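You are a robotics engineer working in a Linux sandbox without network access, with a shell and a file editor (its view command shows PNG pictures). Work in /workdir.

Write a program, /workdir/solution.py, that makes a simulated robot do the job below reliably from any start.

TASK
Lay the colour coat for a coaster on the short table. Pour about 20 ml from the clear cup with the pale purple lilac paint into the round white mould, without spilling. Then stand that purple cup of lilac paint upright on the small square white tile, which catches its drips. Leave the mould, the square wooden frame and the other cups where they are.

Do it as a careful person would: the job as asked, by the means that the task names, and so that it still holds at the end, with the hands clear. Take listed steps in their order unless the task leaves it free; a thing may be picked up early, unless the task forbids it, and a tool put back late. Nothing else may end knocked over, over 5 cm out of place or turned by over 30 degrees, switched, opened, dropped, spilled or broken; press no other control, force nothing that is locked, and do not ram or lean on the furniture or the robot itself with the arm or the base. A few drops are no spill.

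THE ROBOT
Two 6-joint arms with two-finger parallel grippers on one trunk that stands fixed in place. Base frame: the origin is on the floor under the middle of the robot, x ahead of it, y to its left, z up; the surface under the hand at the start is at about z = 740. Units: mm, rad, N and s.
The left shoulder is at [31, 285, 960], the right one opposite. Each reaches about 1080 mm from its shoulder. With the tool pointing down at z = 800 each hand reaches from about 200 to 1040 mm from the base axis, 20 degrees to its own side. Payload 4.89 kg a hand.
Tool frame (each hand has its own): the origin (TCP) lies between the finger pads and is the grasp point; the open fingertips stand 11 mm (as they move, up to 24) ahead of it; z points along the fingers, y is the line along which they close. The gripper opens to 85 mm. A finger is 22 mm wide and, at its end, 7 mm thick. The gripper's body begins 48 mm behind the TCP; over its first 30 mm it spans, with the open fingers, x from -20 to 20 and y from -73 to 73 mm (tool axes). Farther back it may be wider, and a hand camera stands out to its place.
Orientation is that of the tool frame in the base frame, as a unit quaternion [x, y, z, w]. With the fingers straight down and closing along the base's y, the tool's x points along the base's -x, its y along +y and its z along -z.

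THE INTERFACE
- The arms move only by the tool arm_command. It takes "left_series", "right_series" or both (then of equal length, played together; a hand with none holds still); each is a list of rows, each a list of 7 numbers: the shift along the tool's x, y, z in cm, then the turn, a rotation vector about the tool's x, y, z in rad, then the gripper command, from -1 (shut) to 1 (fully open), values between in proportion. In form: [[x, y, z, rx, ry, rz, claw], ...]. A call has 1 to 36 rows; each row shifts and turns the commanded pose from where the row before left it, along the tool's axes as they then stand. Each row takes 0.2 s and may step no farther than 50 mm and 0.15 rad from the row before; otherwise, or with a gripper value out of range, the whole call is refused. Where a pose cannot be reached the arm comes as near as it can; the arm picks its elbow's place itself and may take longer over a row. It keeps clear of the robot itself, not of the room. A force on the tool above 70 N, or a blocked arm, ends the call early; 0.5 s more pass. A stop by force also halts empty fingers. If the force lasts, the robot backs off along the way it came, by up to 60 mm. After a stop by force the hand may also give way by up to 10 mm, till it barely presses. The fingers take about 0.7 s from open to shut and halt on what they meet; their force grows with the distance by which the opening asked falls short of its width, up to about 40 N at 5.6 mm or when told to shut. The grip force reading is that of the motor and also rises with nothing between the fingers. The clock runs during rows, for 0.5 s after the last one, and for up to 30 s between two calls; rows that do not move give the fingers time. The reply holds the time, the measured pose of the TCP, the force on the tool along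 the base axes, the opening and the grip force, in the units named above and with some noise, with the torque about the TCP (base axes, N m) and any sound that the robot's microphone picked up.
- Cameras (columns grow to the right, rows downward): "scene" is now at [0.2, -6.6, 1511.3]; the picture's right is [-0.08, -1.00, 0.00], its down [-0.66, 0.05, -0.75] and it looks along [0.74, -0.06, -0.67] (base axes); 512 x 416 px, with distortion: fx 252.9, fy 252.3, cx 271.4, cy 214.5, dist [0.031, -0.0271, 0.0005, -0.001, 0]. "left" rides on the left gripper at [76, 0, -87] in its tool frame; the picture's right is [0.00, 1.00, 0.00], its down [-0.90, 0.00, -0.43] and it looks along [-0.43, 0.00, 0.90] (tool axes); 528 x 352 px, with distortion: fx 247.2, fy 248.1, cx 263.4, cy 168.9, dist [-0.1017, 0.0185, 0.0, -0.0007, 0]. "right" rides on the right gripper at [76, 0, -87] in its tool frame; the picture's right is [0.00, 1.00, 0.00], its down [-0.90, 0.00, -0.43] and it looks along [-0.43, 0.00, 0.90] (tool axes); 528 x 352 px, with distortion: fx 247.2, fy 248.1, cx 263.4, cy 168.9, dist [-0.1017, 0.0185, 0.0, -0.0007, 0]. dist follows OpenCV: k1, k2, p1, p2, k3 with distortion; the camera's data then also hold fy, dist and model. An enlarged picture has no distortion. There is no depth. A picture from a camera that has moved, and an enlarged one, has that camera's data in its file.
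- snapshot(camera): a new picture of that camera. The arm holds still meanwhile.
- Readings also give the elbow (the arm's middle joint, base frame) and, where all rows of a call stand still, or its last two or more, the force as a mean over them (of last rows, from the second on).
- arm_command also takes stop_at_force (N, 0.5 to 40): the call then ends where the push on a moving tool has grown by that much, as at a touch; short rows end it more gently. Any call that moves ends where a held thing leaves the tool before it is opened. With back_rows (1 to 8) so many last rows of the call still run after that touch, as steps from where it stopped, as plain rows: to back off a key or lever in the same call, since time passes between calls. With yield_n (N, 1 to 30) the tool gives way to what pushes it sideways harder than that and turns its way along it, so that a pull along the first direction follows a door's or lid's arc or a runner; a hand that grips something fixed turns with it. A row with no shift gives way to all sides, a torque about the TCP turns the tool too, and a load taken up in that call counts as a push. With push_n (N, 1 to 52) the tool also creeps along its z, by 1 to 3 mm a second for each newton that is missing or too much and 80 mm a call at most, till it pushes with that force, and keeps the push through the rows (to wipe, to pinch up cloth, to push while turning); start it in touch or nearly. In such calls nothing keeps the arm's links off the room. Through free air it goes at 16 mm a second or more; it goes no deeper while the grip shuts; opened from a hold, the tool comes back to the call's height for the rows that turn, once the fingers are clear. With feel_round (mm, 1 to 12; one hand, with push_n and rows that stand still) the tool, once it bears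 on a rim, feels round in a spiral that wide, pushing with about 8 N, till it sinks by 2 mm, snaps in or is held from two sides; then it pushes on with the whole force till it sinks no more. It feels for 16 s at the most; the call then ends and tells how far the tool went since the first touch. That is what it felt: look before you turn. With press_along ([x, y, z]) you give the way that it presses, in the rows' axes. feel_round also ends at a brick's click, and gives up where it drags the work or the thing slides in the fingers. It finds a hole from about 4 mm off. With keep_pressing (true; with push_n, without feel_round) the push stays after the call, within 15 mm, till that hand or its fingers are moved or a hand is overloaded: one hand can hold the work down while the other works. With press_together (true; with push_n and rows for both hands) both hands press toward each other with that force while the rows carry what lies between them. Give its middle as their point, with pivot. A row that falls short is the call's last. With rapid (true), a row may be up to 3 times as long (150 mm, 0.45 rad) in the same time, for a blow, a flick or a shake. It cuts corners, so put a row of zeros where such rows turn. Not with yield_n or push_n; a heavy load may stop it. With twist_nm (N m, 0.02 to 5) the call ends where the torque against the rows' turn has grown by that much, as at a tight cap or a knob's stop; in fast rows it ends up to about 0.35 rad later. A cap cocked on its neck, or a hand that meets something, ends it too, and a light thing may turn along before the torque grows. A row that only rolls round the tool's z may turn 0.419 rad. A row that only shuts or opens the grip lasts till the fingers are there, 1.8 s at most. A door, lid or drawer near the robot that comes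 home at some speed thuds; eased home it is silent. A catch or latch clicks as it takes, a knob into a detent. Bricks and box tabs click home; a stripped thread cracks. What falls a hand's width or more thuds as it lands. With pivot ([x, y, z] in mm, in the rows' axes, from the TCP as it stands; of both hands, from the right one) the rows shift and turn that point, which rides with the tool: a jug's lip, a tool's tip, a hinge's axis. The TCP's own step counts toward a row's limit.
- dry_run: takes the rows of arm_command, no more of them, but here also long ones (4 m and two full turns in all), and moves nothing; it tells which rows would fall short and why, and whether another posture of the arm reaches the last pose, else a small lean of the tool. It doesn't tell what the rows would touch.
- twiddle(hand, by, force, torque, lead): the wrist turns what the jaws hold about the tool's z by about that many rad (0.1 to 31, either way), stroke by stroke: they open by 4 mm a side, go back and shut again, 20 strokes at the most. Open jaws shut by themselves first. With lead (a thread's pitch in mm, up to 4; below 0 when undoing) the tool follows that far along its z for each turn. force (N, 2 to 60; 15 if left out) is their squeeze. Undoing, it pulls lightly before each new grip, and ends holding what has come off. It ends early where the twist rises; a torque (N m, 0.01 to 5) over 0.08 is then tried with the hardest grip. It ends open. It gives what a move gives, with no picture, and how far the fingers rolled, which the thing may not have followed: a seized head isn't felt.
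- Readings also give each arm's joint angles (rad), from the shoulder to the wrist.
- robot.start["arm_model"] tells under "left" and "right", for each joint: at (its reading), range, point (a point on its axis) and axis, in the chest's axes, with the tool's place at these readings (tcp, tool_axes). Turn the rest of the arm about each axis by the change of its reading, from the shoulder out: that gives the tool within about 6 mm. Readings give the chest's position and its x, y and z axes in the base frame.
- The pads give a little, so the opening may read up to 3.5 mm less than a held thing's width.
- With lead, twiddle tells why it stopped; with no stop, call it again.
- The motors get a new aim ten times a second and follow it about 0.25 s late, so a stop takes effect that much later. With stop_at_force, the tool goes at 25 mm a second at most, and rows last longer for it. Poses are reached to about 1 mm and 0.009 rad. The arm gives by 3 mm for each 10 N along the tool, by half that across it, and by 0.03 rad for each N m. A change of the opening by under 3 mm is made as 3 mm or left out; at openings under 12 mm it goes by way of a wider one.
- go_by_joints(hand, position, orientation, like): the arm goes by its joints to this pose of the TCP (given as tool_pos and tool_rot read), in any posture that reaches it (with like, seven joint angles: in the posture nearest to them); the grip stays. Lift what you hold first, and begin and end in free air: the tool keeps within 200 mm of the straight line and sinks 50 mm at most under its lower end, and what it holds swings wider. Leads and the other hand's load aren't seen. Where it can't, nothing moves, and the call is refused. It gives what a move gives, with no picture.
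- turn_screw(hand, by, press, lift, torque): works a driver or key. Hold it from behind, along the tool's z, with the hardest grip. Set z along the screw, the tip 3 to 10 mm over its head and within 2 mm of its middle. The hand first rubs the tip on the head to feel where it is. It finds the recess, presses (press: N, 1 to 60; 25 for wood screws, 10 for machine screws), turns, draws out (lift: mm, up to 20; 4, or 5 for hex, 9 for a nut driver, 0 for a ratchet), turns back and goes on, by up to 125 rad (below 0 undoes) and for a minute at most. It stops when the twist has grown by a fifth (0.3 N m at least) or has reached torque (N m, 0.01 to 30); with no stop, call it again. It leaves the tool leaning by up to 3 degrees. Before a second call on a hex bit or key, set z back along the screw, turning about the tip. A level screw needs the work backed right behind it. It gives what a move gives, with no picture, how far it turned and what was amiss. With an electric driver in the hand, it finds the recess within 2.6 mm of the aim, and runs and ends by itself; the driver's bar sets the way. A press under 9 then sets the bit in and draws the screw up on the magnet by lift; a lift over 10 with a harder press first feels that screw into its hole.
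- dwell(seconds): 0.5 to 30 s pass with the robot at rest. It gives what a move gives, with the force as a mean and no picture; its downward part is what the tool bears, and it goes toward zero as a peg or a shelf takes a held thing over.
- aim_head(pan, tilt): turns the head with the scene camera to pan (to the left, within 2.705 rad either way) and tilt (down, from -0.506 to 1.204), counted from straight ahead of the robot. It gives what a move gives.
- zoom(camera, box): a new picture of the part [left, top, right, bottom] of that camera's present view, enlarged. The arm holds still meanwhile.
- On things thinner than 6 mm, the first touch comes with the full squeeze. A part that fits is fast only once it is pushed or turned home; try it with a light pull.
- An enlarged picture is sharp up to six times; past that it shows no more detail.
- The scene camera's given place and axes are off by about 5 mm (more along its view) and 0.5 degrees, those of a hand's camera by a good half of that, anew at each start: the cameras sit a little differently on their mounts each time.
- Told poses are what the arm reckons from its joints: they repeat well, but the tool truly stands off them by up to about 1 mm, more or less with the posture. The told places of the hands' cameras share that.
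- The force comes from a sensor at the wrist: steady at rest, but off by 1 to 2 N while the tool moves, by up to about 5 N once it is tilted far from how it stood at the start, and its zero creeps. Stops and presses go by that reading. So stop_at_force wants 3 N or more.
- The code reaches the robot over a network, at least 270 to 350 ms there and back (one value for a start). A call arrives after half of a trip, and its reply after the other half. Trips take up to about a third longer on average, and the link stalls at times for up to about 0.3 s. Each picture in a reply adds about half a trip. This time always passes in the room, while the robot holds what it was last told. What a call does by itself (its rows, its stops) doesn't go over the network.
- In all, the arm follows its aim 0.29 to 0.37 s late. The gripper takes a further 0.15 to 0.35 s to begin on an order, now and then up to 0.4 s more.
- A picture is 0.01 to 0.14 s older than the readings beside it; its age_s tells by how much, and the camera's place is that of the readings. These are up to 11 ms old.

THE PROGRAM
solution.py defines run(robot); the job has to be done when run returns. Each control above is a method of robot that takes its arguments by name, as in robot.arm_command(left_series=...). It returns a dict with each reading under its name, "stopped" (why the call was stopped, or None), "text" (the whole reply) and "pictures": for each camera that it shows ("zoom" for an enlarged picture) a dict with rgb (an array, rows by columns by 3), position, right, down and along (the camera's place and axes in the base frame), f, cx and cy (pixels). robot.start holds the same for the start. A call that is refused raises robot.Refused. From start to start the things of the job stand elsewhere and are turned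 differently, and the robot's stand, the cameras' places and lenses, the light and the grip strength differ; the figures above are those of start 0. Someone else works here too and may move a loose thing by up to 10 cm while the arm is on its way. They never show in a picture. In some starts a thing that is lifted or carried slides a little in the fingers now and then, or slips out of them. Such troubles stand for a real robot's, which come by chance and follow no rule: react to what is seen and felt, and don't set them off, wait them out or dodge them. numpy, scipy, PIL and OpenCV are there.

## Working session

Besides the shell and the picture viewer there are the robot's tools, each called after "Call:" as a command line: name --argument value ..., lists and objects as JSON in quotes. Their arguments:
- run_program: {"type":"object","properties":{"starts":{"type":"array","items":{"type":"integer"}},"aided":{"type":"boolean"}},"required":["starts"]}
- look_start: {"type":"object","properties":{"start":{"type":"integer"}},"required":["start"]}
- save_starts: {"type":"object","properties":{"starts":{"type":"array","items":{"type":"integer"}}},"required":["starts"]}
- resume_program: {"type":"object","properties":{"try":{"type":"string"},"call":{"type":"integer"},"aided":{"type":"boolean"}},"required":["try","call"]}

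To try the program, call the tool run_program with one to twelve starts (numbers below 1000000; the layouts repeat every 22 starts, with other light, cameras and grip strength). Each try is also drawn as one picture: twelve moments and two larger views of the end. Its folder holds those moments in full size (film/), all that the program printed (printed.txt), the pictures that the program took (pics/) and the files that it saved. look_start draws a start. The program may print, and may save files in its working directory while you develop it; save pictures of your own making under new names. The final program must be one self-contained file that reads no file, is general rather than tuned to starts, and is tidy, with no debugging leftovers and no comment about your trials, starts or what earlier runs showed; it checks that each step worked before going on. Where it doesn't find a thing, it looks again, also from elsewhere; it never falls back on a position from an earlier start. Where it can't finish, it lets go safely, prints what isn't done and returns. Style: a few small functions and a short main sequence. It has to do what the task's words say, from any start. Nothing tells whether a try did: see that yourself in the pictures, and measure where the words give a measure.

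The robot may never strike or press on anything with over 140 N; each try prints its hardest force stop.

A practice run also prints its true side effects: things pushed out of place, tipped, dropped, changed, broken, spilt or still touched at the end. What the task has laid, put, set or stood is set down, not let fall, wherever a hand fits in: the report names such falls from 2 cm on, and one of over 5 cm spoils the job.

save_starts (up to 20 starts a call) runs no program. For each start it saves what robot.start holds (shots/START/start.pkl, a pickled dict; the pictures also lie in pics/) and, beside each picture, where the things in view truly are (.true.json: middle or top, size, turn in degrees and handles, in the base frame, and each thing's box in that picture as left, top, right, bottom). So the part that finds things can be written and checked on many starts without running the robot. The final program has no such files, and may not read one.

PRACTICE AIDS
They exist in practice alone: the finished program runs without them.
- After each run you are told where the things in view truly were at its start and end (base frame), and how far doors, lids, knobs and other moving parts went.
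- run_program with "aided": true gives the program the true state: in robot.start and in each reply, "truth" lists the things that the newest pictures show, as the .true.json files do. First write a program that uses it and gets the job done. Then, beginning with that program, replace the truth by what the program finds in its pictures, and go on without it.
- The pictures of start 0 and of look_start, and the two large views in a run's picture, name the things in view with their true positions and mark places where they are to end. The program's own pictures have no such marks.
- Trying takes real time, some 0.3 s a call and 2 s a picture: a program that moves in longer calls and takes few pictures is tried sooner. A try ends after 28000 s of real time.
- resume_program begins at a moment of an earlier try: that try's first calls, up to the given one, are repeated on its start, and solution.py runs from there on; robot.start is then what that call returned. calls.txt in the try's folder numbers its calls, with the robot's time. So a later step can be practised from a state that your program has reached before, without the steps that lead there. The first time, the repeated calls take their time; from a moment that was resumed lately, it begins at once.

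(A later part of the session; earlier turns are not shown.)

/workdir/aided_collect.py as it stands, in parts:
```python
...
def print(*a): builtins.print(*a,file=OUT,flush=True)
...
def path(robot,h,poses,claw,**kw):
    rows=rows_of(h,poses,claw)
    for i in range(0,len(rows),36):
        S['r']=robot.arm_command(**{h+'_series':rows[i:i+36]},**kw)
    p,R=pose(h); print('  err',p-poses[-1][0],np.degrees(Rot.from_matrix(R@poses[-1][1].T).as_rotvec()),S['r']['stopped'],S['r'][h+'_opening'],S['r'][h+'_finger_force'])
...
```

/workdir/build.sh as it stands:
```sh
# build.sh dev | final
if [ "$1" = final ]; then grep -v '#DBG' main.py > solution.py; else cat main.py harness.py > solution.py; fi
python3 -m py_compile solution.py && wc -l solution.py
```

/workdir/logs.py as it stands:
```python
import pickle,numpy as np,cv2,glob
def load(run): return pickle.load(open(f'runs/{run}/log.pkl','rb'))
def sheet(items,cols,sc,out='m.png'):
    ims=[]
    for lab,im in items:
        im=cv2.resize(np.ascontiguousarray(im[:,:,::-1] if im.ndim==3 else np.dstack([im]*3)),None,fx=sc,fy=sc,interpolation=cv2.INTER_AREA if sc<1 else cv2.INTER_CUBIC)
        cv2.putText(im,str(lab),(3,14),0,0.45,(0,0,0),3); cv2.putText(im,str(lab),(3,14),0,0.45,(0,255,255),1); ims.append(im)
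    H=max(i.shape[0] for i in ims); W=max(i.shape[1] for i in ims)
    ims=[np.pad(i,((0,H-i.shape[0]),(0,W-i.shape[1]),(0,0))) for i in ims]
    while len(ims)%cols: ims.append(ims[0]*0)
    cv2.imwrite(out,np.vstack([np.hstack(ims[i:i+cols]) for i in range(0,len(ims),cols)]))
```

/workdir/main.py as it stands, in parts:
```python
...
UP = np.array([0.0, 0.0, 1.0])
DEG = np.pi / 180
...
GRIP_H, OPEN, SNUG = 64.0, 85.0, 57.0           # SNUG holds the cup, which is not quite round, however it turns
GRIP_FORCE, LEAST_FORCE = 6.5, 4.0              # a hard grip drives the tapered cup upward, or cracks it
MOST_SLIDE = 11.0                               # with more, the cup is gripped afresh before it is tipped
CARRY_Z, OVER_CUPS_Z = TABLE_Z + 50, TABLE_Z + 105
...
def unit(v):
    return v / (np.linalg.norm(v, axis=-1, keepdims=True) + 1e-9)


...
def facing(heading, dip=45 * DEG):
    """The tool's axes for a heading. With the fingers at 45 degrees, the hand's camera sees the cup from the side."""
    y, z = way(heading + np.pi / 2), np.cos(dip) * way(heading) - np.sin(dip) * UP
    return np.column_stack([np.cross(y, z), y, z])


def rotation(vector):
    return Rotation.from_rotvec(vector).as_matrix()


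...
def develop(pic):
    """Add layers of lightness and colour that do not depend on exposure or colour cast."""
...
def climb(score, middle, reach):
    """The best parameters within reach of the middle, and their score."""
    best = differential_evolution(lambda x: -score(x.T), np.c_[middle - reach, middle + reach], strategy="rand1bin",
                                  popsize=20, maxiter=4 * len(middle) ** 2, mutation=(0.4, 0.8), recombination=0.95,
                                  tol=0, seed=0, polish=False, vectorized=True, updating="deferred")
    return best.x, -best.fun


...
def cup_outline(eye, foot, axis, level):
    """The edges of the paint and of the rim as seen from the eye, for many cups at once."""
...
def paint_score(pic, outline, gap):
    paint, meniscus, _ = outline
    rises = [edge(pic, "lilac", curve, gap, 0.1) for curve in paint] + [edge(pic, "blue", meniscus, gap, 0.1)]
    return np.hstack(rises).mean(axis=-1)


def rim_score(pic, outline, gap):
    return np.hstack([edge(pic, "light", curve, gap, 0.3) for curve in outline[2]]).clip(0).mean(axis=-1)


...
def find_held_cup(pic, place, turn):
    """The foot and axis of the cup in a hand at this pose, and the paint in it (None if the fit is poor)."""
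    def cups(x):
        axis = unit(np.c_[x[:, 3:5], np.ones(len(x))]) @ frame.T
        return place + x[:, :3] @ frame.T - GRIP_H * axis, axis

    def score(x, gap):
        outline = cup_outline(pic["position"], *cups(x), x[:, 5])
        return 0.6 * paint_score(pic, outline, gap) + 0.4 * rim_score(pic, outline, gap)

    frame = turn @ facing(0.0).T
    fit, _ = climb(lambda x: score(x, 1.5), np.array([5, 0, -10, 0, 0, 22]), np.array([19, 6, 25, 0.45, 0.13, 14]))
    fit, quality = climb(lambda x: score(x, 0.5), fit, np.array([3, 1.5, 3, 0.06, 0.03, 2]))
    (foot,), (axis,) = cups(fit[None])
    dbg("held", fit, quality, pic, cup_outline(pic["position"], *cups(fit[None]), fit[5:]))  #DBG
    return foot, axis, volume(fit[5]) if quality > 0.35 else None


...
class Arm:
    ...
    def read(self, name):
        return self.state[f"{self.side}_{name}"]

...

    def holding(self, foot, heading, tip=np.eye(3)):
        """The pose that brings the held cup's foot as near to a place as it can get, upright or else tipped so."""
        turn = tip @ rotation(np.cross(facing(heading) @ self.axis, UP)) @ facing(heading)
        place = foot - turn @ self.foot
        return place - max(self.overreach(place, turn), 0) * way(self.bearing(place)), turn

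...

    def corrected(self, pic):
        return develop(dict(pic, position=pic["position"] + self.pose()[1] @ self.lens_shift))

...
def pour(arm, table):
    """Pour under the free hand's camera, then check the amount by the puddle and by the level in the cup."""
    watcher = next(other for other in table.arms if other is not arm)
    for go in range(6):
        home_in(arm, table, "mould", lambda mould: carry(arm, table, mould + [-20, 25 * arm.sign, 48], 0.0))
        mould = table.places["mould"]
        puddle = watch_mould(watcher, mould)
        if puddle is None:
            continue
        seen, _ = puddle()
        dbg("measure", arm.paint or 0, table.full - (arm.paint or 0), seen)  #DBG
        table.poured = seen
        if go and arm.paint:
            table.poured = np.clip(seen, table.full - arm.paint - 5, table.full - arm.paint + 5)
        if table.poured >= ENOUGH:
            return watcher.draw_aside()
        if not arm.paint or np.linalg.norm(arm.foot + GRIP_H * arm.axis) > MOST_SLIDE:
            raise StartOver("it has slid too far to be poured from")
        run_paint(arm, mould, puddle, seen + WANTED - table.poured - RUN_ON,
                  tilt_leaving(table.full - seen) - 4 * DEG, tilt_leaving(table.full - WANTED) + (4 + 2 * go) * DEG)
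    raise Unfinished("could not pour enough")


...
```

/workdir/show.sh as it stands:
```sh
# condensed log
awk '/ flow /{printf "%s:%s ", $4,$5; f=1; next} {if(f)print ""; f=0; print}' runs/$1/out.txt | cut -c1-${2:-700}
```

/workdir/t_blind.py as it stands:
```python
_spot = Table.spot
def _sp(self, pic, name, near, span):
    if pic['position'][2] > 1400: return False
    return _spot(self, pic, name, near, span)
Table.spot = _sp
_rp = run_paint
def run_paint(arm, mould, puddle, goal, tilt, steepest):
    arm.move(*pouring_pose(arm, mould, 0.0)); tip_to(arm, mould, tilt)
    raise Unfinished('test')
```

Call:
run_program --starts '[39,24,20]' --aided true

```text
start 39: the program ran to its end; ended at 340 s after 186 calls; force stops 0; side effects: none; picture: runs/024_start39/film.png
truly, at the start (base frame, mm): paint cup middle [721.0, -273.0, 783.0], turned 134.0 degrees; coaster mold middle [770.0, 15.0, 752.0], turned -90.0 degrees; ceramic tile middle [985.0, 48.0, 743.0], turned 0.0 degrees; paint cup middle [842.0, -313.0, 783.0], turned -25.0 degrees; paint cup middle [863.0, -239.0, 783.0], turned -141.0 degrees; paint cup middle [838.0, -381.0, 783.0], turned 9.0 degrees; painting on push pins middle [818.0, 284.0, 764.0], turned -90.0 degrees; unpinned stretcher frame middle [770.0, 15.0, 749.0], turned -90.0 degrees; paint cup middle [933.0, -226.0, 783.0], turned -38.0 degrees; paint cup middle [913.0, -402.0, 783.0], turned 83.0 degrees; paint cup middle [956.0, -296.0, 783.0], turned -105.0 degrees; paint cup middle [958.0, -155.0, 783.0], turned -163.0 degrees; painting on push pins middle [799.0, -586.0, 764.0], turned -90.0 degrees; paint cup middle [1002.0, -222.0, 783.0], turned 14.0 degrees
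truly, at the end (base frame, mm): paint cup middle [981.0, 48.0, 790.0], turned 143.0 degrees; coaster mold middle [770.0, 15.0, 752.0], turned -90.0 degrees; ceramic tile middle [985.0, 48.0, 743.0], turned 0.0 degrees; painting on push pins middle [799.0, -586.0, 764.0], turned -90.0 degrees; paint cup middle [838.0, -381.0, 783.0], turned 9.0 degrees; painting on push pins middle [810.0, 284.0, 764.0], turned -91.0 degrees; paint cup middle [842.0, -313.0, 783.0], turned -25.0 degrees
Picking the cup up again: it is not seen wholly on the tile.
Poured about 21.6 ml; the cup stands on the tile.
0.7/0.0 19.2/21.6

start 24: the program ran to its end; ended at 337 s after 179 calls; force stops 0; side effects: none; picture: runs/024_start24/film.png
truly, at the start (base frame, mm): paint cup middle [795.0, -84.0, 783.0], turned -35.0 degrees; coaster mold middle [820.0, 115.0, 752.0], turned -90.0 degrees; ceramic tile middle [1024.0, 128.0, 743.0], turned 161.0 degrees; painting on push pins middle [868.0, 383.0, 764.0], turned -90.0 degrees; paint cup middle [892.0, -213.0, 783.0], turned -25.0 degrees; paint cup middle [888.0, -281.0, 783.0], turned 9.0 degrees; paint cup middle [914.0, -139.0, 783.0], turned -141.0 degrees; unpinned stretcher frame middle [820.0, 115.0, 749.0], turned -90.0 degrees; paint cup middle [963.0, -302.0, 783.0], turned 83.0 degrees; painting on push pins middle [849.0, -486.0, 764.0], turned -90.0 degrees
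truly, at the end (base frame, mm): paint cup middle [1020.0, 128.0, 790.0], turned -28.0 degrees; coaster mold middle [820.0, 115.0, 752.0], turned -90.0 degrees; ceramic tile middle [1024.0, 128.0, 743.0], turned 161.0 degrees; painting on push pins middle [849.0, -486.0, 764.0], turned -90.0 degrees; painting on push pins middle [868.0, 383.0, 764.0], turned -90.0 degrees
Picking the cup up again: it is not seen wholly on the tile.
Poured about 18.5 ml; the cup stands on the tile.
0.2/0.0 18.4/18.5

start 20: the program ran to its end; ended at 337 s after 179 calls; force stops 0; side effects: none; picture: runs/024_start20/film.png
truly, at the start (base frame, mm): paint cup middle [738.0, -173.0, 783.0], turned 138.0 degrees; coaster mold middle [770.0, 15.0, 752.0], turned -90.0 degrees; ceramic tile middle [1038.0, -26.0, 743.0], turned -106.0 degrees; painting on push pins middle [818.0, 284.0, 764.0], turned -90.0 degrees; paint cup middle [842.0, -313.0, 783.0], turned -25.0 degrees; paint cup middle [863.0, -239.0, 783.0], turned -141.0 degrees; paint cup middle [838.0, -381.0, 783.0], turned 9.0 degrees; paint cup middle [933.0, -226.0, 783.0], turned -38.0 degrees; paint cup middle [913.0, -402.0, 783.0], turned 83.0 degrees; paint cup middle [956.0, -296.0, 783.0], turned -105.0 degrees; paint cup middle [958.0, -155.0, 783.0], turned -163.0 degrees; unpinned stretcher frame middle [770.0, 15.0, 749.0], turned -90.0 degrees; paint cup middle [1002.0, -222.0, 783.0], turned 14.0 degrees; painting on push pins middle [799.0, -586.0, 764.0], turned -90.0 degrees; paint cup middle [1000.0, -398.0, 783.0], turned 135.0 degrees
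truly, at the end (base frame, mm): paint cup middle [1024.0, -33.0, 790.0], turned 127.0 degrees; coaster mold middle [770.0, 15.0, 752.0], turned -90.0 degrees; ceramic tile middle [1038.0, -26.0, 743.0], turned -106.0 degrees; painting on push pins middle [799.0, -586.0, 764.0], turned -90.0 degrees; paint cup middle [838.0, -381.0, 783.0], turned 9.0 degrees; painting on push pins middle [818.0, 284.0, 764.0], turned -90.0 degrees; paint cup middle [842.0, -313.0, 783.0], turned -25.0 degrees
Picking the cup up again: it is not seen wholly on the tile.
Poured about 19.8 ml; the cup stands on the tile.
0.2/0.0 20.1/19.8
```

```bash
cd /workdir && python3 -c "
from logs import *
d=load('024_start39'); last=None
for e in d['log']:
    t=[t['centre'] for t in e['truth'] if 'painting' in t['name'] and t['centre'][1]>0]
    if t and t!=last: print(e['n'],t); last=t
    if t: seen=e['n']; print(seen,end=' ')
"; echo; sh show.sh 024_start39 150 | grep -v "find" ; sh show.sh 024_start20 150 | tail -16
```

```text
6 [[818.0, 284.0, 764.0]]
6 7 27 28 29 31 33 37 38 40 42 43 44 46 47 48 51 53 55 57 59 61 63 65 67 69 71 73 75 77 79 81 84 86 88 90 92 94 96 98 100 102 105 106 107 109 110 111 115 117 118 119 121 124 128 129 131 133 134 135 137 139 144 [[810.0, 284.0, 764.0]]
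144 145 155 156 158 159 161 162 164 165 169 171 173 174 175 177 179 183 184 
[0 0s] survey ['cup', 'mould', 'tile']
[20 39s] STOPPED row 4 (left hand): the held thing left the tool; 
[23 43s] held [ 1.2 -0.3 -1.0] [ 0.6 -0.2] V 38.6 q 0.51 (61.9, 13.1) ([721.0, -273.0, 783.0], 0)
[25 47s] held [ 1.6 -0.1 -1.3] [ 1.0 -0.3] V 38.5 q 0.53 (61.6, 13.1) ([721.0, -273.0, 832.0], 1)
[27 56s] held [ 2.0 -0.1 -1.0] [ 0.9 -0.1] V 38.1 q 0.55 (61.6, 13.1) ([676.0, 72.0, 855.0], 1)
[29 56s] survey ['mould']
[31 62s] held [3.6 0.0 0.1] [ 2.7 -0.1] V 38.5 q 0.50 (61.2, 11.2) ([678.0, 72.0, 889.0], 1)
[33 70s] held [ 3.2  0.6 -0.0] [2.6 0.6] V 39.4 q 0.39 (61.2, 11.0) ([676.0, 340.0, 888.0], 1)
[40 85s] held [4.0 0.6 0.0] [2.8 0.5] V 39.5 q 0.51 (61.2, 11.4) ([751.0, 52.0, 889.0], 1)
[42 89s] held [3.9 0.3 0.3] [2.7 0.3] V 37.9 q 0.52 (61.2, 10.9) ([750.0, 52.0, 855.0], 1)
[48 98s] measure left 37.9 level 0.7 puddle 0.0
64.9:0.0(0,0) 65.7:0.0(0,0) 66.5:0.0(0,0) 67.3:0.0(0,0) 68.1:0.0(0,0) 68.9:0.0(0,0) 69.7:0.0(0,0) 70.5:0.5(4,1) 71.3:1.5(7,0) 72.1:3.1(5,-1) 72.1:4.5(
[105 170s] held [11.1 -0.7  1.9] [4.8 2.8] V 19.4 q 0.52 (58.0, 10.2) ([753.0, 39.0, 857.0], 3)
[111 175s] measure left 19.4 level 19.2 puddle 21.6
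[115 188s] held [10.6 -0.2  1.6] [5.0 2.7] V 22.8 q 0.51 (58.0, 10.3) ([914.0, -18.0, 856.0], 0)
[117 192s] held [11.4 -0.4  0.8] [5.0 3.0] V 18.6 q 0.51 (58.0, 10.8) ([915.0, -17.0, 831.0], 1)
[119 192s] survey ['tile']
[121 199s] held [10.6 -0.6  1.7] [4.9 2.9] V 19.4 q 0.52 (58.0, 10.0) ([916.0, -18.0, 887.0], 0)
[124 211s] held [13.5  0.4  4.3] [7.6 0.9] V 21.5 q 0.37 (56.9, 7.7) ([679.0, 342.0, 890.0], 3)
[131 228s] held [18.4 -0.0  7.7] [13.5  1.8] V 20.6 q 0.49 (55.4, 4.7) ([948.0, 62.0, 895.0], 6)
[133 232s] held [18.2 -0.2  7.6] [13.5  1.4] V 20.1 q 0.48 (55.4, 4.9) ([946.0, 63.0, 831.0], 1)
[137 238s] held [17.9 -0.8  7.9] [13.6  1.2] V 20.5 q 0.49 (55.4, 4.4) ([971.0, 82.0, 832.0], 0)
[139 242s] held [18.3 -0.4  7.7] [13.5  1.0] V 20.5 q 0.48 (55.4, 4.5) ([972.0, 82.0, 814.0], 0)
[140 248s] down left [975.6  80.3 747.9] [973.7  81.4 747.0] False [-1.7, -3.2, 0.2]
[149 267s] survey ['cup', 'mould', 'tile']
[169 301s] held [ 1.8 -0.5 -0.4] [0.7 0.0] V 20.4 q 0.56 (60.5, 8.2) ([973.0, 81.0, 790.0], 0)
[171 306s] held [ 2.9 -0.3  2.9] [ 1.5 -0.3] V 19.0 q 0.54 (59.8, 4.5) ([973.0, 81.0, 836.0], 0)
[173 310s] held [ 3.0 -0.3  3.1] [ 1.5 -0.4] V 18.8 q 0.55 (59.8, 4.9) ([945.0, 63.0, 832.0], 0)
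[177 316s] held [ 2.6 -0.4  2.7] [ 1.6 -0.5] V 18.5 q 0.53 (59.8, 4.9) ([981.0, 48.0, 832.0], 1)
[179 320s] held [ 2.6 -0.5  3.1] [ 1.6 -0.5] V 18.8 q 0.53 (59.8, 5.1) ([981.0, 49.0, 815.0], 1)
[180 325s] STOPPED row 15 (left hand): the force on the tool changed
[180 325s] down left [984.0  47.9 746.9] [984.3  48.3 747.0] True [-1.4, -3.2, 0.4]
[153 283s] find cup [1022.7   10.4  747.2   11.2] q 0.77 2nd 0.00 true [1023.0, 8.0, 790.0]
[156 286s] find cup [1023.1   10.4  746.1   11.7] q 0.67 2nd 0.00 true [1023.0, 8.0, 790.0]
[160 294s] held [ 2.3  2.6 -1.4] [ 0.3 -0.5] V 14.4 q 0.52 (60.4, 11.8) ([1023.0, 11.0, 790.0], 1)
[162 298s] held [-7.3  0.9  2.1] [-6.7 -2.1] V 13.2 q 0.47 (60.4, 12.0) ([1023.0, 12.0, 832.0], 1)
[164 303s] held [ 0.6  1.9 -0.2] [ 0.1 -0.9] V 13.5 q 0.55 (60.4, 12.1) ([992.0, -44.0, 829.0], 7)
[166 303s] find tile [1035.8  -25.5  746.2    1.3] q 0.68 2nd 0.28 true [1038.0, -26.0, 743.0]
[168 309s] held [ 0.6  2.1 -0.4] [ 0.3 -0.3] V 14.2 q 0.50 (60.4, 12.1) ([1035.0, -27.0, 833.0], 0)
[170 312s] held [-6.8  0.9  1.6] [-6.0 -2.2] V 12.3 q 0.45 (60.4, 11.9) ([1035.0, -28.0, 815.0], 1)
[171 318s] STOPPED row 15 (right hand): the force on the tool change
[171 318s] down right [1022.1  -30.4  751.3] [1034.8  -25.8  747.0] True [0.2, -0.4, 1.3]
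[172 320s] STOPPED row 3 (right hand): the force on the tool changed
[172 320s] down right [1022.1  -30.4  751.2] [1034.8  -25.8  747.0] True [0.1, -0.7, 1.5]
[173 322s] STOPPED row 3 (right hand): the force on the tool changed
[173 322s] down right [1022.3  -30.6  751.1] [1034.8  -25.8  747.0] True [0.5, -0.6, 1.7]
[177 326s] find tile [1037.7  -24.3  744.8    1.3] q 0.93 2nd 0.20 true [1038.0, -26.0, 743.0]
[177 326s] find cup [1018.2  -32.7  752.3   10.0] q 0.74 2nd 0.01 true [1024.0, -33.0, 790.0]
```

```bash
cd /workdir && cat > ev5.py <<'EOF'
import pickle,glob,os,sys,time,numpy as np
from multiprocessing import Pool
src=''.join(l for l in open('main.py') if '#DBG' not in l); exec(src)
from logs import load
def cases():
    out=[]
    for r in sorted(glob.glob('runs/01[01]_*')+glob.glob('runs/02[234]_*')):
        r=os.path.basename(r); n=int(r.split('start')[1])
        if n>=40: continue
        d=load(r); st=pickle.load(open(f'shots/{n}/start.pkl','rb')); e={x['n']:x for x in d['log']}
        for l in open(f'runs/{r}/out.txt'):
            if ' held [' in l:
                k=int(l[1:].split()[0])
                if r=='022_start39' and k>190: continue
                w=e[k] if r>='024' else e[k-1]
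                side=w['cam']; p0=st['pictures'][side]; whole=w['pic']
                R0=Rotation.from_quat(st[side+'_tool_rot']).as_matrix(); C=lambda p:np.column_stack([p['right'],p['down'],p['along']])
                turn=C(whole)@C(p0).T@R0; place=whole['position']-turn@R0.T@(np.array(p0['position'])-st[side+'_tool_pos'])
                out.append((r,k,place,turn,whole))
    return out
A=np.array
MID,REACH,FINE=A([5,0,-10,0,0,22.]),A([19,6,25,.45,.13,14]),A([3,1.5,3,.06,.03,2])
S={'A':[(1.5,REACH),(.5,FINE)],'B':[(1.0,REACH),(.5,FINE)],'C':[(1.5,REACH),(.5,A([12,3,5,.18,.06,4]))],
   'D':[(2.0,REACH),(.5,A([12,4,8,.2,.07,5]))],'E':[(1.5,REACH),(.7,A([12,3,5,.18,.06,4])),(.5,FINE)]}
def one(c):
    r,k,place,turn,whole=c; whole=develop(whole); frame=turn@facing(0.).T
    def cups(x):
        axis = unit(np.c_[x[:, 3:5], np.ones(len(x))]) @ frame.T
        return place + x[:, :3] @ frame.T - GRIP_H * axis, axis
    def score(x, gap):
        outline = cup_outline(whole["position"], *cups(x), x[:, 5])
        return 0.6 * paint_score(whole, outline, gap) + 0.4 * rim_score(whole, outline, gap)
    res={}
    for name,st in S.items():
        fit=MID
        for gap,reach in st: fit,q=climb(lambda x:score(x,gap),fit,reach)
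        res[name]=(fit,q)
    return r,k,res
np.set_printoptions(precision=1,suppress=True)
with Pool() as p: R=p.map(one,cases(),chunksize=1)
pickle.dump(R,open('ev5.pkl','wb'))
bad={n:[] for n in S}
for r,k,res in R:
    best=max(res.values(),key=lambda v:v[1])
    for n,(f,q) in res.items():
        if np.abs(f[:3]-best[0][:3]).max()>2.5 or abs(f[3]-best[0][3])>.05: bad[n].append(f'{r[1:3]}s{r[9:]}:{k}({q:.2f}/{best[1]:.2f})')
print(len(R))
for n,b in bad.items(): print(n,len(b),' '.join(b))
EOF
nproc; OMP_NUM_THREADS=1 timeout 570 python3 -W ignore ev5.py 2>&1 | tail
```

```text
2
```

```bash
cd /workdir && OMP_NUM_THREADS=1 python3 -W ignore ev5.py 2>&1 | tail
```

```text
Still running in the background as job /tmp/bash_jobs.1000/9f1634329ad0 (pid 4561).
```

```bash
cat /tmp/bash_jobs.1000/9f1634329ad0/stdout
```

```text
185
A 5 11s27:90(0.42/0.43) 22s24:156(0.42/0.45) 23s39:54(0.32/0.41) 24s20:162(0.47/0.51) 24s20:170(0.45/0.50)
B 3 11s27:90(0.43/0.43) 23s39:85(0.46/0.48) 24s20:162(0.47/0.51)
C 1 23s39:54(0.34/0.41)
D 1 23s39:54(0.34/0.41)
E 3 11s27:90(0.43/0.43) 22s24:156(0.42/0.45) 23s39:54(0.34/0.41)
```

```bash
cd /workdir && python3 - <<'EOF'
s=open('main.py').read()
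def rep(a,b):
    global s
    assert s.count(a)==1,(s.count(a),a)
    s=s.replace(a,b)
rep('fit, np.array([3, 1.5, 3, 0.06, 0.03, 2]))','fit, np.array([12, 3, 5, 0.18, 0.06, 4]))')
rep('''    def holding(self, foot, heading, tip=np.eye(3)):
        """The pose that brings the held cup's foot as near to a place as it can get, upright or else tipped so."""
        turn = tip @ rotation(np.cross(facing(heading) @ self.axis, UP)) @ facing(heading)
''','''    def holding(self, foot, heading, tip=None):
        """The pose that brings the held cup's foot as near to a place as it can get, upright or else tipped so."""
        righting = np.cross(facing(heading) @ self.axis, UP)
        if tip is None:
            tip, righting = np.eye(3), righting.clip(-5 * DEG, 5 * DEG)     # more would bring the wrist too low
        turn = tip @ rotation(righting) @ facing(heading)
''')
rep('''    def corrected(self, pic):''','''    def slide(self):
        """How far the cup has shifted and swivelled between the fingers."""
        return np.linalg.norm(self.foot + GRIP_H * self.axis) + 40 * np.linalg.norm(facing(0.0) @ self.axis - UP)

    def corrected(self, pic):''')
rep('np.linalg.norm(arm.foot + GRIP_H * arm.axis) > MOST_SLIDE','arm.slide() > MOST_SLIDE')
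rep('MOST_SLIDE = 11.0','MOST_SLIDE = 14.0')
open('main.py','w').write(s)
EOF
sh build.sh dev && cat t_blind.py >> solution.py
```

```text
742 solution.py
```

Call:
run_program --starts '[42,43]' --aided true

```text
start 42: the program ran to its end; ended at 121 s after 55 calls; force stops 0; side effects: none; picture: runs/025_start42/film.png
truly, at the start (base frame, mm): paint cup middle [738.0, -173.0, 783.0], turned 138.0 degrees; coaster mold middle [770.0, 15.0, 752.0], turned -90.0 degrees; ceramic tile middle [1038.0, -26.0, 743.0], turned -106.0 degrees; painting on push pins middle [818.0, 284.0, 764.0], turned -90.0 degrees; unpinned stretcher frame middle [770.0, 15.0, 749.0], turned -90.0 degrees; paint cup middle [842.0, -313.0, 783.0], turned -25.0 degrees
truly, at the end (base frame, mm): paint cup middle [736.0, -172.0, 783.0], turned 138.0 degrees; coaster mold middle [770.0, 15.0, 752.0], turned -90.0 degrees; ceramic tile middle [1038.0, -26.0, 743.0], turned -106.0 degrees; painting on push pins middle [799.0, -586.0, 764.0], turned -90.0 degrees; paint cup middle [838.0, -381.0, 783.0], turned 9.0 degrees; painting on push pins middle [818.0, 284.0, 764.0], turned -90.0 degrees; paint cup middle [842.0, -313.0, 783.0], turned -25.0 degrees
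Not done: test. The mould holds about 0 ml and the cup is not on the tile.
0.4/0.0

start 43: the program ran to its end; ended at 117 s after 54 calls; force stops 0; side effects: none; picture: runs/025_start43/film.png
truly, at the start (base frame, mm): paint cup middle [675.0, -38.0, 783.0], turned 177.0 degrees; coaster mold middle [770.0, 115.0, 752.0], turned -90.0 degrees; ceramic tile middle [1050.0, 136.0, 743.0], turned 67.0 degrees; painting on push pins middle [818.0, 384.0, 764.0], turned -90.0 degrees; paint cup middle [842.0, -213.0, 783.0], turned -25.0 degrees; paint cup middle [838.0, -281.0, 783.0], turned 9.0 degrees; unpinned stretcher frame middle [770.0, 115.0, 749.0], turned -90.0 degrees; paint cup middle [864.0, -139.0, 783.0], turned -141.0 degrees
truly, at the end (base frame, mm): paint cup middle [674.0, -37.0, 783.0], turned 176.0 degrees; coaster mold middle [770.0, 115.0, 752.0], turned -90.0 degrees; ceramic tile middle [1050.0, 136.0, 743.0], turned 67.0 degrees; painting on push pins middle [799.0, -486.0, 764.0], turned -90.0 degrees; painting on push pins middle [818.0, 384.0, 764.0], turned -90.0 degrees; paint cup middle [838.0, -281.0, 783.0], turned 9.0 degrees
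Not done: test. The mould holds about 0 ml and the cup is not on the tile.
0.6/0.0
```

```bash
cd /workdir && sh build.sh dev
```

```text
742 solution.py
```

Call:
run_program --starts '[44,45,46,48,50,51,52,54,55,56,57,65]' --aided true

```text
start 44: the program ran to its end; ended at 175 s after 113 calls; force stops 0; side effects: none; picture: runs/026_start44/film.png
truly, at the start (base frame, mm): paint cup middle [730.0, -301.0, 783.0], turned -71.0 degrees; coaster mold middle [770.0, 15.0, 752.0], turned -90.0 degrees; ceramic tile middle [1028.0, -24.0, 743.0], turned -131.0 degrees; paint cup middle [842.0, -313.0, 783.0], turned -25.0 degrees; paint cup middle [838.0, -381.0, 783.0], turned 9.0 degrees; paint cup middle [863.0, -239.0, 783.0], turned -141.0 degrees; unpinned stretcher frame middle [770.0, 15.0, 749.0], turned -90.0 degrees; painting on push pins middle [818.0, 284.0, 764.0], turned -90.0 degrees
truly, at the end (base frame, mm): paint cup middle [1027.0, -26.0, 790.0], turned -50.0 degrees; coaster mold middle [770.0, 15.0, 752.0], turned -90.0 degrees; ceramic tile middle [1028.0, -24.0, 743.0], turned -131.0 degrees; painting on push pins middle [799.0, -586.0, 764.0], turned -90.0 degrees; paint cup middle [838.0, -381.0, 783.0], turned 9.0 degrees; painting on push pins middle [818.0, 284.0, 764.0], turned -90.0 degrees; paint cup middle [842.0, -313.0, 783.0], turned -25.0 degrees
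Poured about 21.2 ml; the cup stands on the tile.
0.7/0.0 20.7/21.2

start 45: the program ran to its end; ended at 169 s after 103 calls; force stops 0; side effects: none; picture: runs/026_start45/film.png
truly, at the start (base frame, mm): paint cup middle [780.0, -85.0, 783.0], turned 2.0 degrees; coaster mold middle [770.0, 65.0, 752.0], turned -90.0 degrees; ceramic tile middle [1016.0, 60.0, 743.0], turned -115.0 degrees; painting on push pins middle [818.0, 334.0, 764.0], turned -90.0 degrees; unpinned stretcher frame middle [770.0, 65.0, 749.0], turned -90.0 degrees; paint cup middle [842.0, -263.0, 783.0], turned -25.0 degrees; paint cup middle [838.0, -331.0, 783.0], turned 9.0 degrees; paint cup middle [863.0, -189.0, 783.0], turned -141.0 degrees; painting on push pins middle [799.0, -536.0, 764.0], turned -90.0 degrees; paint cup middle [913.0, -352.0, 783.0], turned 83.0 degrees
truly, at the end (base frame, mm): paint cup middle [1013.0, 60.0, 790.0], turned 32.0 degrees; coaster mold middle [770.0, 65.0, 752.0], turned -90.0 degrees; ceramic tile middle [1016.0, 60.0, 743.0], turned -115.0 degrees; painting on push pins middle [799.0, -536.0, 764.0], turned -90.0 degrees; painting on push pins middle [818.0, 334.0, 764.0], turned -90.0 degrees; paint cup middle [838.0, -331.0, 783.0], turned 9.0 degrees; paint cup middle [842.0, -263.0, 783.0], turned -25.0 degrees
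Poured about 19.8 ml; the cup stands on the tile.
2.8/0.0 19.3/19.8

start 46: the program ran to its end; ended at 186 s after 113 calls; force stops 0; side effects: none; picture: runs/026_start46/film.png
truly, at the start (base frame, mm): paint cup middle [795.0, -84.0, 783.0], turned -35.0 degrees; coaster mold middle [820.0, 115.0, 752.0], turned -90.0 degrees; ceramic tile middle [1024.0, 128.0, 743.0], turned 161.0 degrees
truly, at the end (base frame, mm): paint cup middle [1018.0, 128.0, 790.0], turned -16.0 degrees; coaster mold middle [820.0, 115.0, 752.0], turned -90.0 degrees; ceramic tile middle [1024.0, 128.0, 743.0], turned 161.0 degrees; painting on push pins middle [849.0, -486.0, 764.0], turned -90.0 degrees; painting on push pins middle [868.0, 383.0, 764.0], turned -90.0 degrees
Poured about 20.7 ml; the cup stands on the tile.
0.4/0.0 21.6/20.7

start 48: the program ran to its end; ended at 177 s after 111 calls; force stops 0; side effects: none; picture: runs/026_start48/film.png
truly, at the start (base frame, mm): paint cup middle [709.0, -182.0, 783.0], turned -161.0 degrees; coaster mold middle [770.0, 115.0, 752.0], turned -90.0 degrees; ceramic tile middle [1010.0, 100.0, 743.0], turned -111.0 degrees; paint cup middle [838.0, -281.0, 783.0], turned 9.0 degrees; paint cup middle [842.0, -213.0, 783.0], turned -25.0 degrees; unpinned stretcher frame middle [770.0, 115.0, 749.0], turned -90.0 degrees; paint cup middle [864.0, -139.0, 783.0], turned -141.0 degrees; painting on push pins middle [818.0, 384.0, 764.0], turned -90.0 degrees; paint cup middle [913.0, -302.0, 783.0], turned 83.0 degrees; painting on push pins middle [799.0, -486.0, 764.0], turned -90.0 degrees; paint cup middle [933.0, -126.0, 783.0], turned -38.0 degrees; paint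 cup middle [956.0, -196.0, 783.0], turned -105.0 degrees
truly, at the end (base frame, mm): paint cup middle [1005.0, 100.0, 790.0], turned -142.0 degrees; coaster mold middle [770.0, 115.0, 752.0], turned -90.0 degrees; ceramic tile middle [1010.0, 100.0, 743.0], turned -111.0 degrees; painting on push pins middle [799.0, -486.0, 764.0], turned -90.0 degrees; painting on push pins middle [818.0, 384.0, 764.0], turned -90.0 degrees; paint cup middle [838.0, -281.0, 783.0], turned 9.0 degrees
Poured about 20.6 ml; the cup stands on the tile.
0.5/0.0 20.2/20.6

start 50: the program ran to its end; ended at 191 s after 113 calls; force stops 0; side effects: none; picture: runs/026_start50/film.png
truly, at the start (base frame, mm): paint cup middle [704.0, -197.0, 783.0], turned 101.0 degrees; coaster mold middle [770.0, 65.0, 752.0], turned -90.0 degrees; ceramic tile middle [990.0, 103.0, 743.0], turned 71.0 degrees; paint cup middle [842.0, -263.0, 783.0], turned -25.0 degrees; paint cup middle [863.0, -189.0, 783.0], turned -141.0 degrees; paint cup middle [838.0, -331.0, 783.0], turned 9.0 degrees; painting on push pins middle [818.0, 334.0, 764.0], turned -90.0 degrees; paint cup middle [933.0, -176.0, 783.0], turned -38.0 degrees; unpinned stretcher frame middle [770.0, 65.0, 749.0], turned -90.0 degrees; paint cup middle [913.0, -352.0, 783.0], turned 83.0 degrees; paint cup middle [956.0, -246.0, 783.0], turned -105.0 degrees
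truly, at the end (base frame, mm): paint cup middle [987.0, 103.0, 790.0], turned 126.0 degrees; coaster mold middle [770.0, 65.0, 752.0], turned -90.0 degrees; ceramic tile middle [990.0, 103.0, 743.0], turned 71.0 degrees; painting on push pins middle [799.0, -536.0, 764.0], turned -90.0 degrees; painting on push pins middle [818.0, 334.0, 764.0], turned -90.0 degrees; paint cup middle [838.0, -331.0, 783.0], turned 9.0 degrees; paint cup middle [842.0, -263.0, 783.0], turned -25.0 degrees
Poured about 20.8 ml; the cup stands on the tile.
1.2/0.0 21.4/20.8

start 51: the program ran to its end; ended at 203 s after 130 calls; force stops 0; side effects: none; picture: runs/026_start51/film.png
truly, at the start (base frame, mm): paint cup middle [699.0, -163.0, 783.0], turned 14.0 degrees; coaster mold middle [770.0, 65.0, 752.0], turned -90.0 degrees; ceramic tile middle [1025.0, 56.0, 743.0], turned -95.0 degrees; painting on push pins middle [818.0, 334.0, 764.0], turned -90.0 degrees; unpinned stretcher frame middle [770.0, 65.0, 749.0], turned -90.0 degrees
truly, at the end (base frame, mm): paint cup middle [1020.0, 57.0, 790.0], turned 34.0 degrees; coaster mold middle [770.0, 65.0, 752.0], turned -90.0 degrees; ceramic tile middle [1025.0, 56.0, 743.0], turned -95.0 degrees; painting on push pins middle [799.0, -536.0, 764.0], turned -90.0 degrees; painting on push pins middle [818.0, 334.0, 764.0], turned -90.0 degrees; paint cup middle [838.0, -331.0, 783.0], turned 9.0 degrees; paint cup middle [842.0, -263.0, 783.0], turned -25.0 degrees
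Poured about 20.0 ml; the cup stands on the tile.
0.9/0.0 24.1/20.0

start 52: the program ran to its end; ended at 184 s after 113 calls; force stops 0; side effects: none; picture: runs/026_start52/film.png
truly, at the start (base frame, mm): paint cup middle [708.0, -134.0, 783.0], turned 128.0 degrees; coaster mold middle [770.0, 65.0, 752.0], turned -90.0 degrees; ceramic tile middle [1051.0, 110.0, 743.0], turned -30.0 degrees; painting on push pins middle [818.0, 334.0, 764.0], turned -90.0 degrees; unpinned stretcher frame middle [770.0, 65.0, 749.0], turned -90.0 degrees; paint cup middle [842.0, -263.0, 783.0], turned -25.0 degrees; paint cup middle [838.0, -331.0, 783.0], turned 9.0 degrees; paint cup middle [863.0, -189.0, 783.0], turned -141.0 degrees
truly, at the end (base frame, mm): paint cup middle [1047.0, 111.0, 790.0], turned 141.0 degrees; coaster mold middle [770.0, 65.0, 752.0], turned -90.0 degrees; ceramic tile middle [1051.0, 110.0, 743.0], turned -30.0 degrees; painting on push pins middle [799.0, -536.0, 764.0], turned -90.0 degrees; painting on push pins middle [818.0, 334.0, 764.0], turned -90.0 degrees; paint cup middle [838.0, -331.0, 783.0], turned 9.0 degrees; paint cup middle [842.0, -263.0, 783.0], turned -25.0 degrees
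Poured about 18.6 ml; the cup stands on the tile.
1.1/0.0 18.6/18.6

start 54: the program ran to its end; ended at 177 s after 103 calls; force stops 0; side effects: none; picture: runs/026_start54/film.png
truly, at the start (base frame, mm): paint cup middle [788.0, -89.0, 783.0], turned 164.0 degrees; coaster mold middle [820.0, 115.0, 752.0], turned -90.0 degrees; ceramic tile middle [1047.0, 99.0, 743.0], turned 101.0 degrees; painting on push pins middle [868.0, 383.0, 764.0], turned -90.0 degrees; unpinned stretcher frame middle [820.0, 115.0, 749.0], turned -90.0 degrees; paint cup middle [892.0, -213.0, 783.0], turned -25.0 degrees; paint cup middle [888.0, -281.0, 783.0], turned 9.0 degrees; paint cup middle [914.0, -139.0, 783.0], turned -141.0 degrees
truly, at the end (base frame, mm): paint cup middle [1044.0, 99.0, 790.0], turned 170.0 degrees; coaster mold middle [820.0, 115.0, 752.0], turned -90.0 degrees; ceramic tile middle [1047.0, 99.0, 743.0], turned 101.0 degrees; painting on push pins middle [849.0, -486.0, 764.0], turned -90.0 degrees; painting on push pins middle [868.0, 383.0, 764.0], turned -90.0 degrees
Poured about 21.1 ml; the cup stands on the tile.
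0.5/0.0 22.0/21.1

start 55: the program ran to its end; ended at 276 s after 159 calls; force stops 0; side effects: cup lilac tipped; cup lilac was dropped, not set down; picture: runs/026_start55/film.png
truly, at the start (base frame, mm): paint cup middle [655.0, -115.0, 783.0], turned -162.0 degrees; coaster mold middle [770.0, 65.0, 752.0], turned -90.0 degrees; ceramic tile middle [1065.0, 94.0, 743.0], turned -175.0 degrees; paint cup middle [838.0, -331.0, 783.0], turned 9.0 degrees; paint cup middle [842.0, -263.0, 783.0], turned -25.0 degrees; paint cup middle [863.0, -189.0, 783.0], turned -141.0 degrees; painting on push pins middle [818.0, 334.0, 764.0], turned -90.0 degrees; paint cup middle [913.0, -352.0, 783.0], turned 83.0 degrees; painting on push pins middle [799.0, -536.0, 764.0], turned -90.0 degrees; paint cup middle [933.0, -176.0, 783.0], turned -38.0 degrees; paint cup middle [956.0, -246.0, 783.0], turned -105.0 degrees; unpinned stretcher frame middle [770.0, 65.0, 749.0], turned -90.0 degrees; paint cup middle [1000.0, -348.0, 783.0], turned 135.0 degrees; paint cup middle [958.0, -105.0, 783.0], turned -163.0 degrees; paint cup middle [1002.0, -172.0, 783.0], turned 14.0 degrees
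truly, at the end (base frame, mm): paint cup middle [770.0, 58.0, 779.0], turned -168.0 degrees; coaster mold middle [770.0, 65.0, 752.0], turned -90.0 degrees; ceramic tile middle [1065.0, 94.0, 743.0], turned -175.0 degrees; painting on push pins middle [799.0, -536.0, 764.0], turned -90.0 degrees; painting on push pins middle [818.0, 334.0, 764.0], turned -90.0 degrees; paint cup middle [838.0, -331.0, 783.0], turned 9.0 degrees; paint cup middle [842.0, -263.0, 783.0], turned -25.0 degrees
Picking the cup up again: it slipped out of the fingers.
Picking the cup up again: it slipped out of the fingers.
Not done: found no cup. The mould holds about 20 ml and the cup is not on the tile.
3.3/0.0 22.7/20.0

start 56: the program ran to its end; ended at 178 s after 113 calls; force stops 0; side effects: none; picture: runs/026_start56/film.png
truly, at the start (base frame, mm): paint cup middle [871.0, -145.0, 783.0], turned 1.0 degrees; coaster mold middle [820.0, 15.0, 752.0], turned -90.0 degrees; ceramic tile middle [995.0, -40.0, 743.0], turned 169.0 degrees; painting on push pins middle [868.0, 283.0, 764.0], turned -90.0 degrees; unpinned stretcher frame middle [820.0, 15.0, 749.0], turned -90.0 degrees
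truly, at the end (base frame, mm): paint cup middle [988.0, -40.0, 790.0], turned 7.0 degrees; coaster mold middle [820.0, 15.0, 752.0], turned -90.0 degrees; ceramic tile middle [995.0, -40.0, 743.0], turned 169.0 degrees; painting on push pins middle [849.0, -586.0, 764.0], turned -90.0 degrees; paint cup middle [888.0, -381.0, 783.0], turned 9.0 degrees
Poured about 20.9 ml; the cup stands on the tile.
0.8/0.0 25.9/19.8

start 57: the program ran to its end; ended at 180 s after 111 calls; force stops 0; side effects: none; picture: runs/026_start57/film.png
truly, at the start (base frame, mm): paint cup middle [726.0, -257.0, 783.0], turned -167.0 degrees; coaster mold middle [770.0, 65.0, 752.0], turned -90.0 degrees; ceramic tile middle [1031.0, 56.0, 743.0], turned 120.0 degrees; paint cup middle [838.0, -331.0, 783.0], turned 9.0 degrees; paint cup middle [842.0, -263.0, 783.0], turned -25.0 degrees; painting on push pins middle [799.0, -536.0, 764.0], turned -90.0 degrees; painting on push pins middle [818.0, 334.0, 764.0], turned -90.0 degrees; paint cup middle [863.0, -189.0, 783.0], turned -141.0 degrees; paint cup middle [913.0, -352.0, 783.0], turned 83.0 degrees; unpinned stretcher frame middle [770.0, 65.0, 749.0], turned -90.0 degrees
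truly, at the end (base frame, mm): paint cup middle [1027.0, 54.0, 790.0], turned -143.0 degrees; coaster mold middle [770.0, 65.0, 752.0], turned -90.0 degrees; ceramic tile middle [1031.0, 56.0, 743.0], turned 120.0 degrees; painting on push pins middle [799.0, -536.0, 764.0], turned -90.0 degrees; painting on push pins middle [818.0, 334.0, 764.0], turned -90.0 degrees; paint cup middle [838.0, -331.0, 783.0], turned 9.0 degrees; paint cup middle [842.0, -263.0, 783.0], turned -25.0 degrees
Poured about 20.4 ml; the cup stands on the tile.
0.9/0.0 21.4/20.4

start 65: the program ran to its end; ended at 218 s after 130 calls; force stops 0; side effects: none; picture: runs/026_start65/film.png
truly, at the start (base frame, mm): paint cup middle [675.0, -38.0, 783.0], turned 177.0 degrees; coaster mold middle [770.0, 115.0, 752.0], turned -90.0 degrees; ceramic tile middle [1050.0, 136.0, 743.0], turned 67.0 degrees; paint cup middle [842.0, -213.0, 783.0], turned -25.0 degrees; paint cup middle [864.0, -139.0, 783.0], turned -141.0 degrees; paint cup middle [838.0, -281.0, 783.0], turned 9.0 degrees
truly, at the end (base frame, mm): paint cup middle [1046.0, 136.0, 790.0], turned -168.0 degrees; coaster mold middle [770.0, 115.0, 752.0], turned -90.0 degrees; ceramic tile middle [1050.0, 136.0, 743.0], turned 67.0 degrees; painting on push pins middle [799.0, -486.0, 764.0], turned -90.0 degrees; painting on push pins middle [818.0, 384.0, 764.0], turned -90.0 degrees; paint cup middle [838.0, -281.0, 783.0], turned 9.0 degrees
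Poured about 20.3 ml; the cup stands on the tile.
0.7/0.0 19.8/20.3
```

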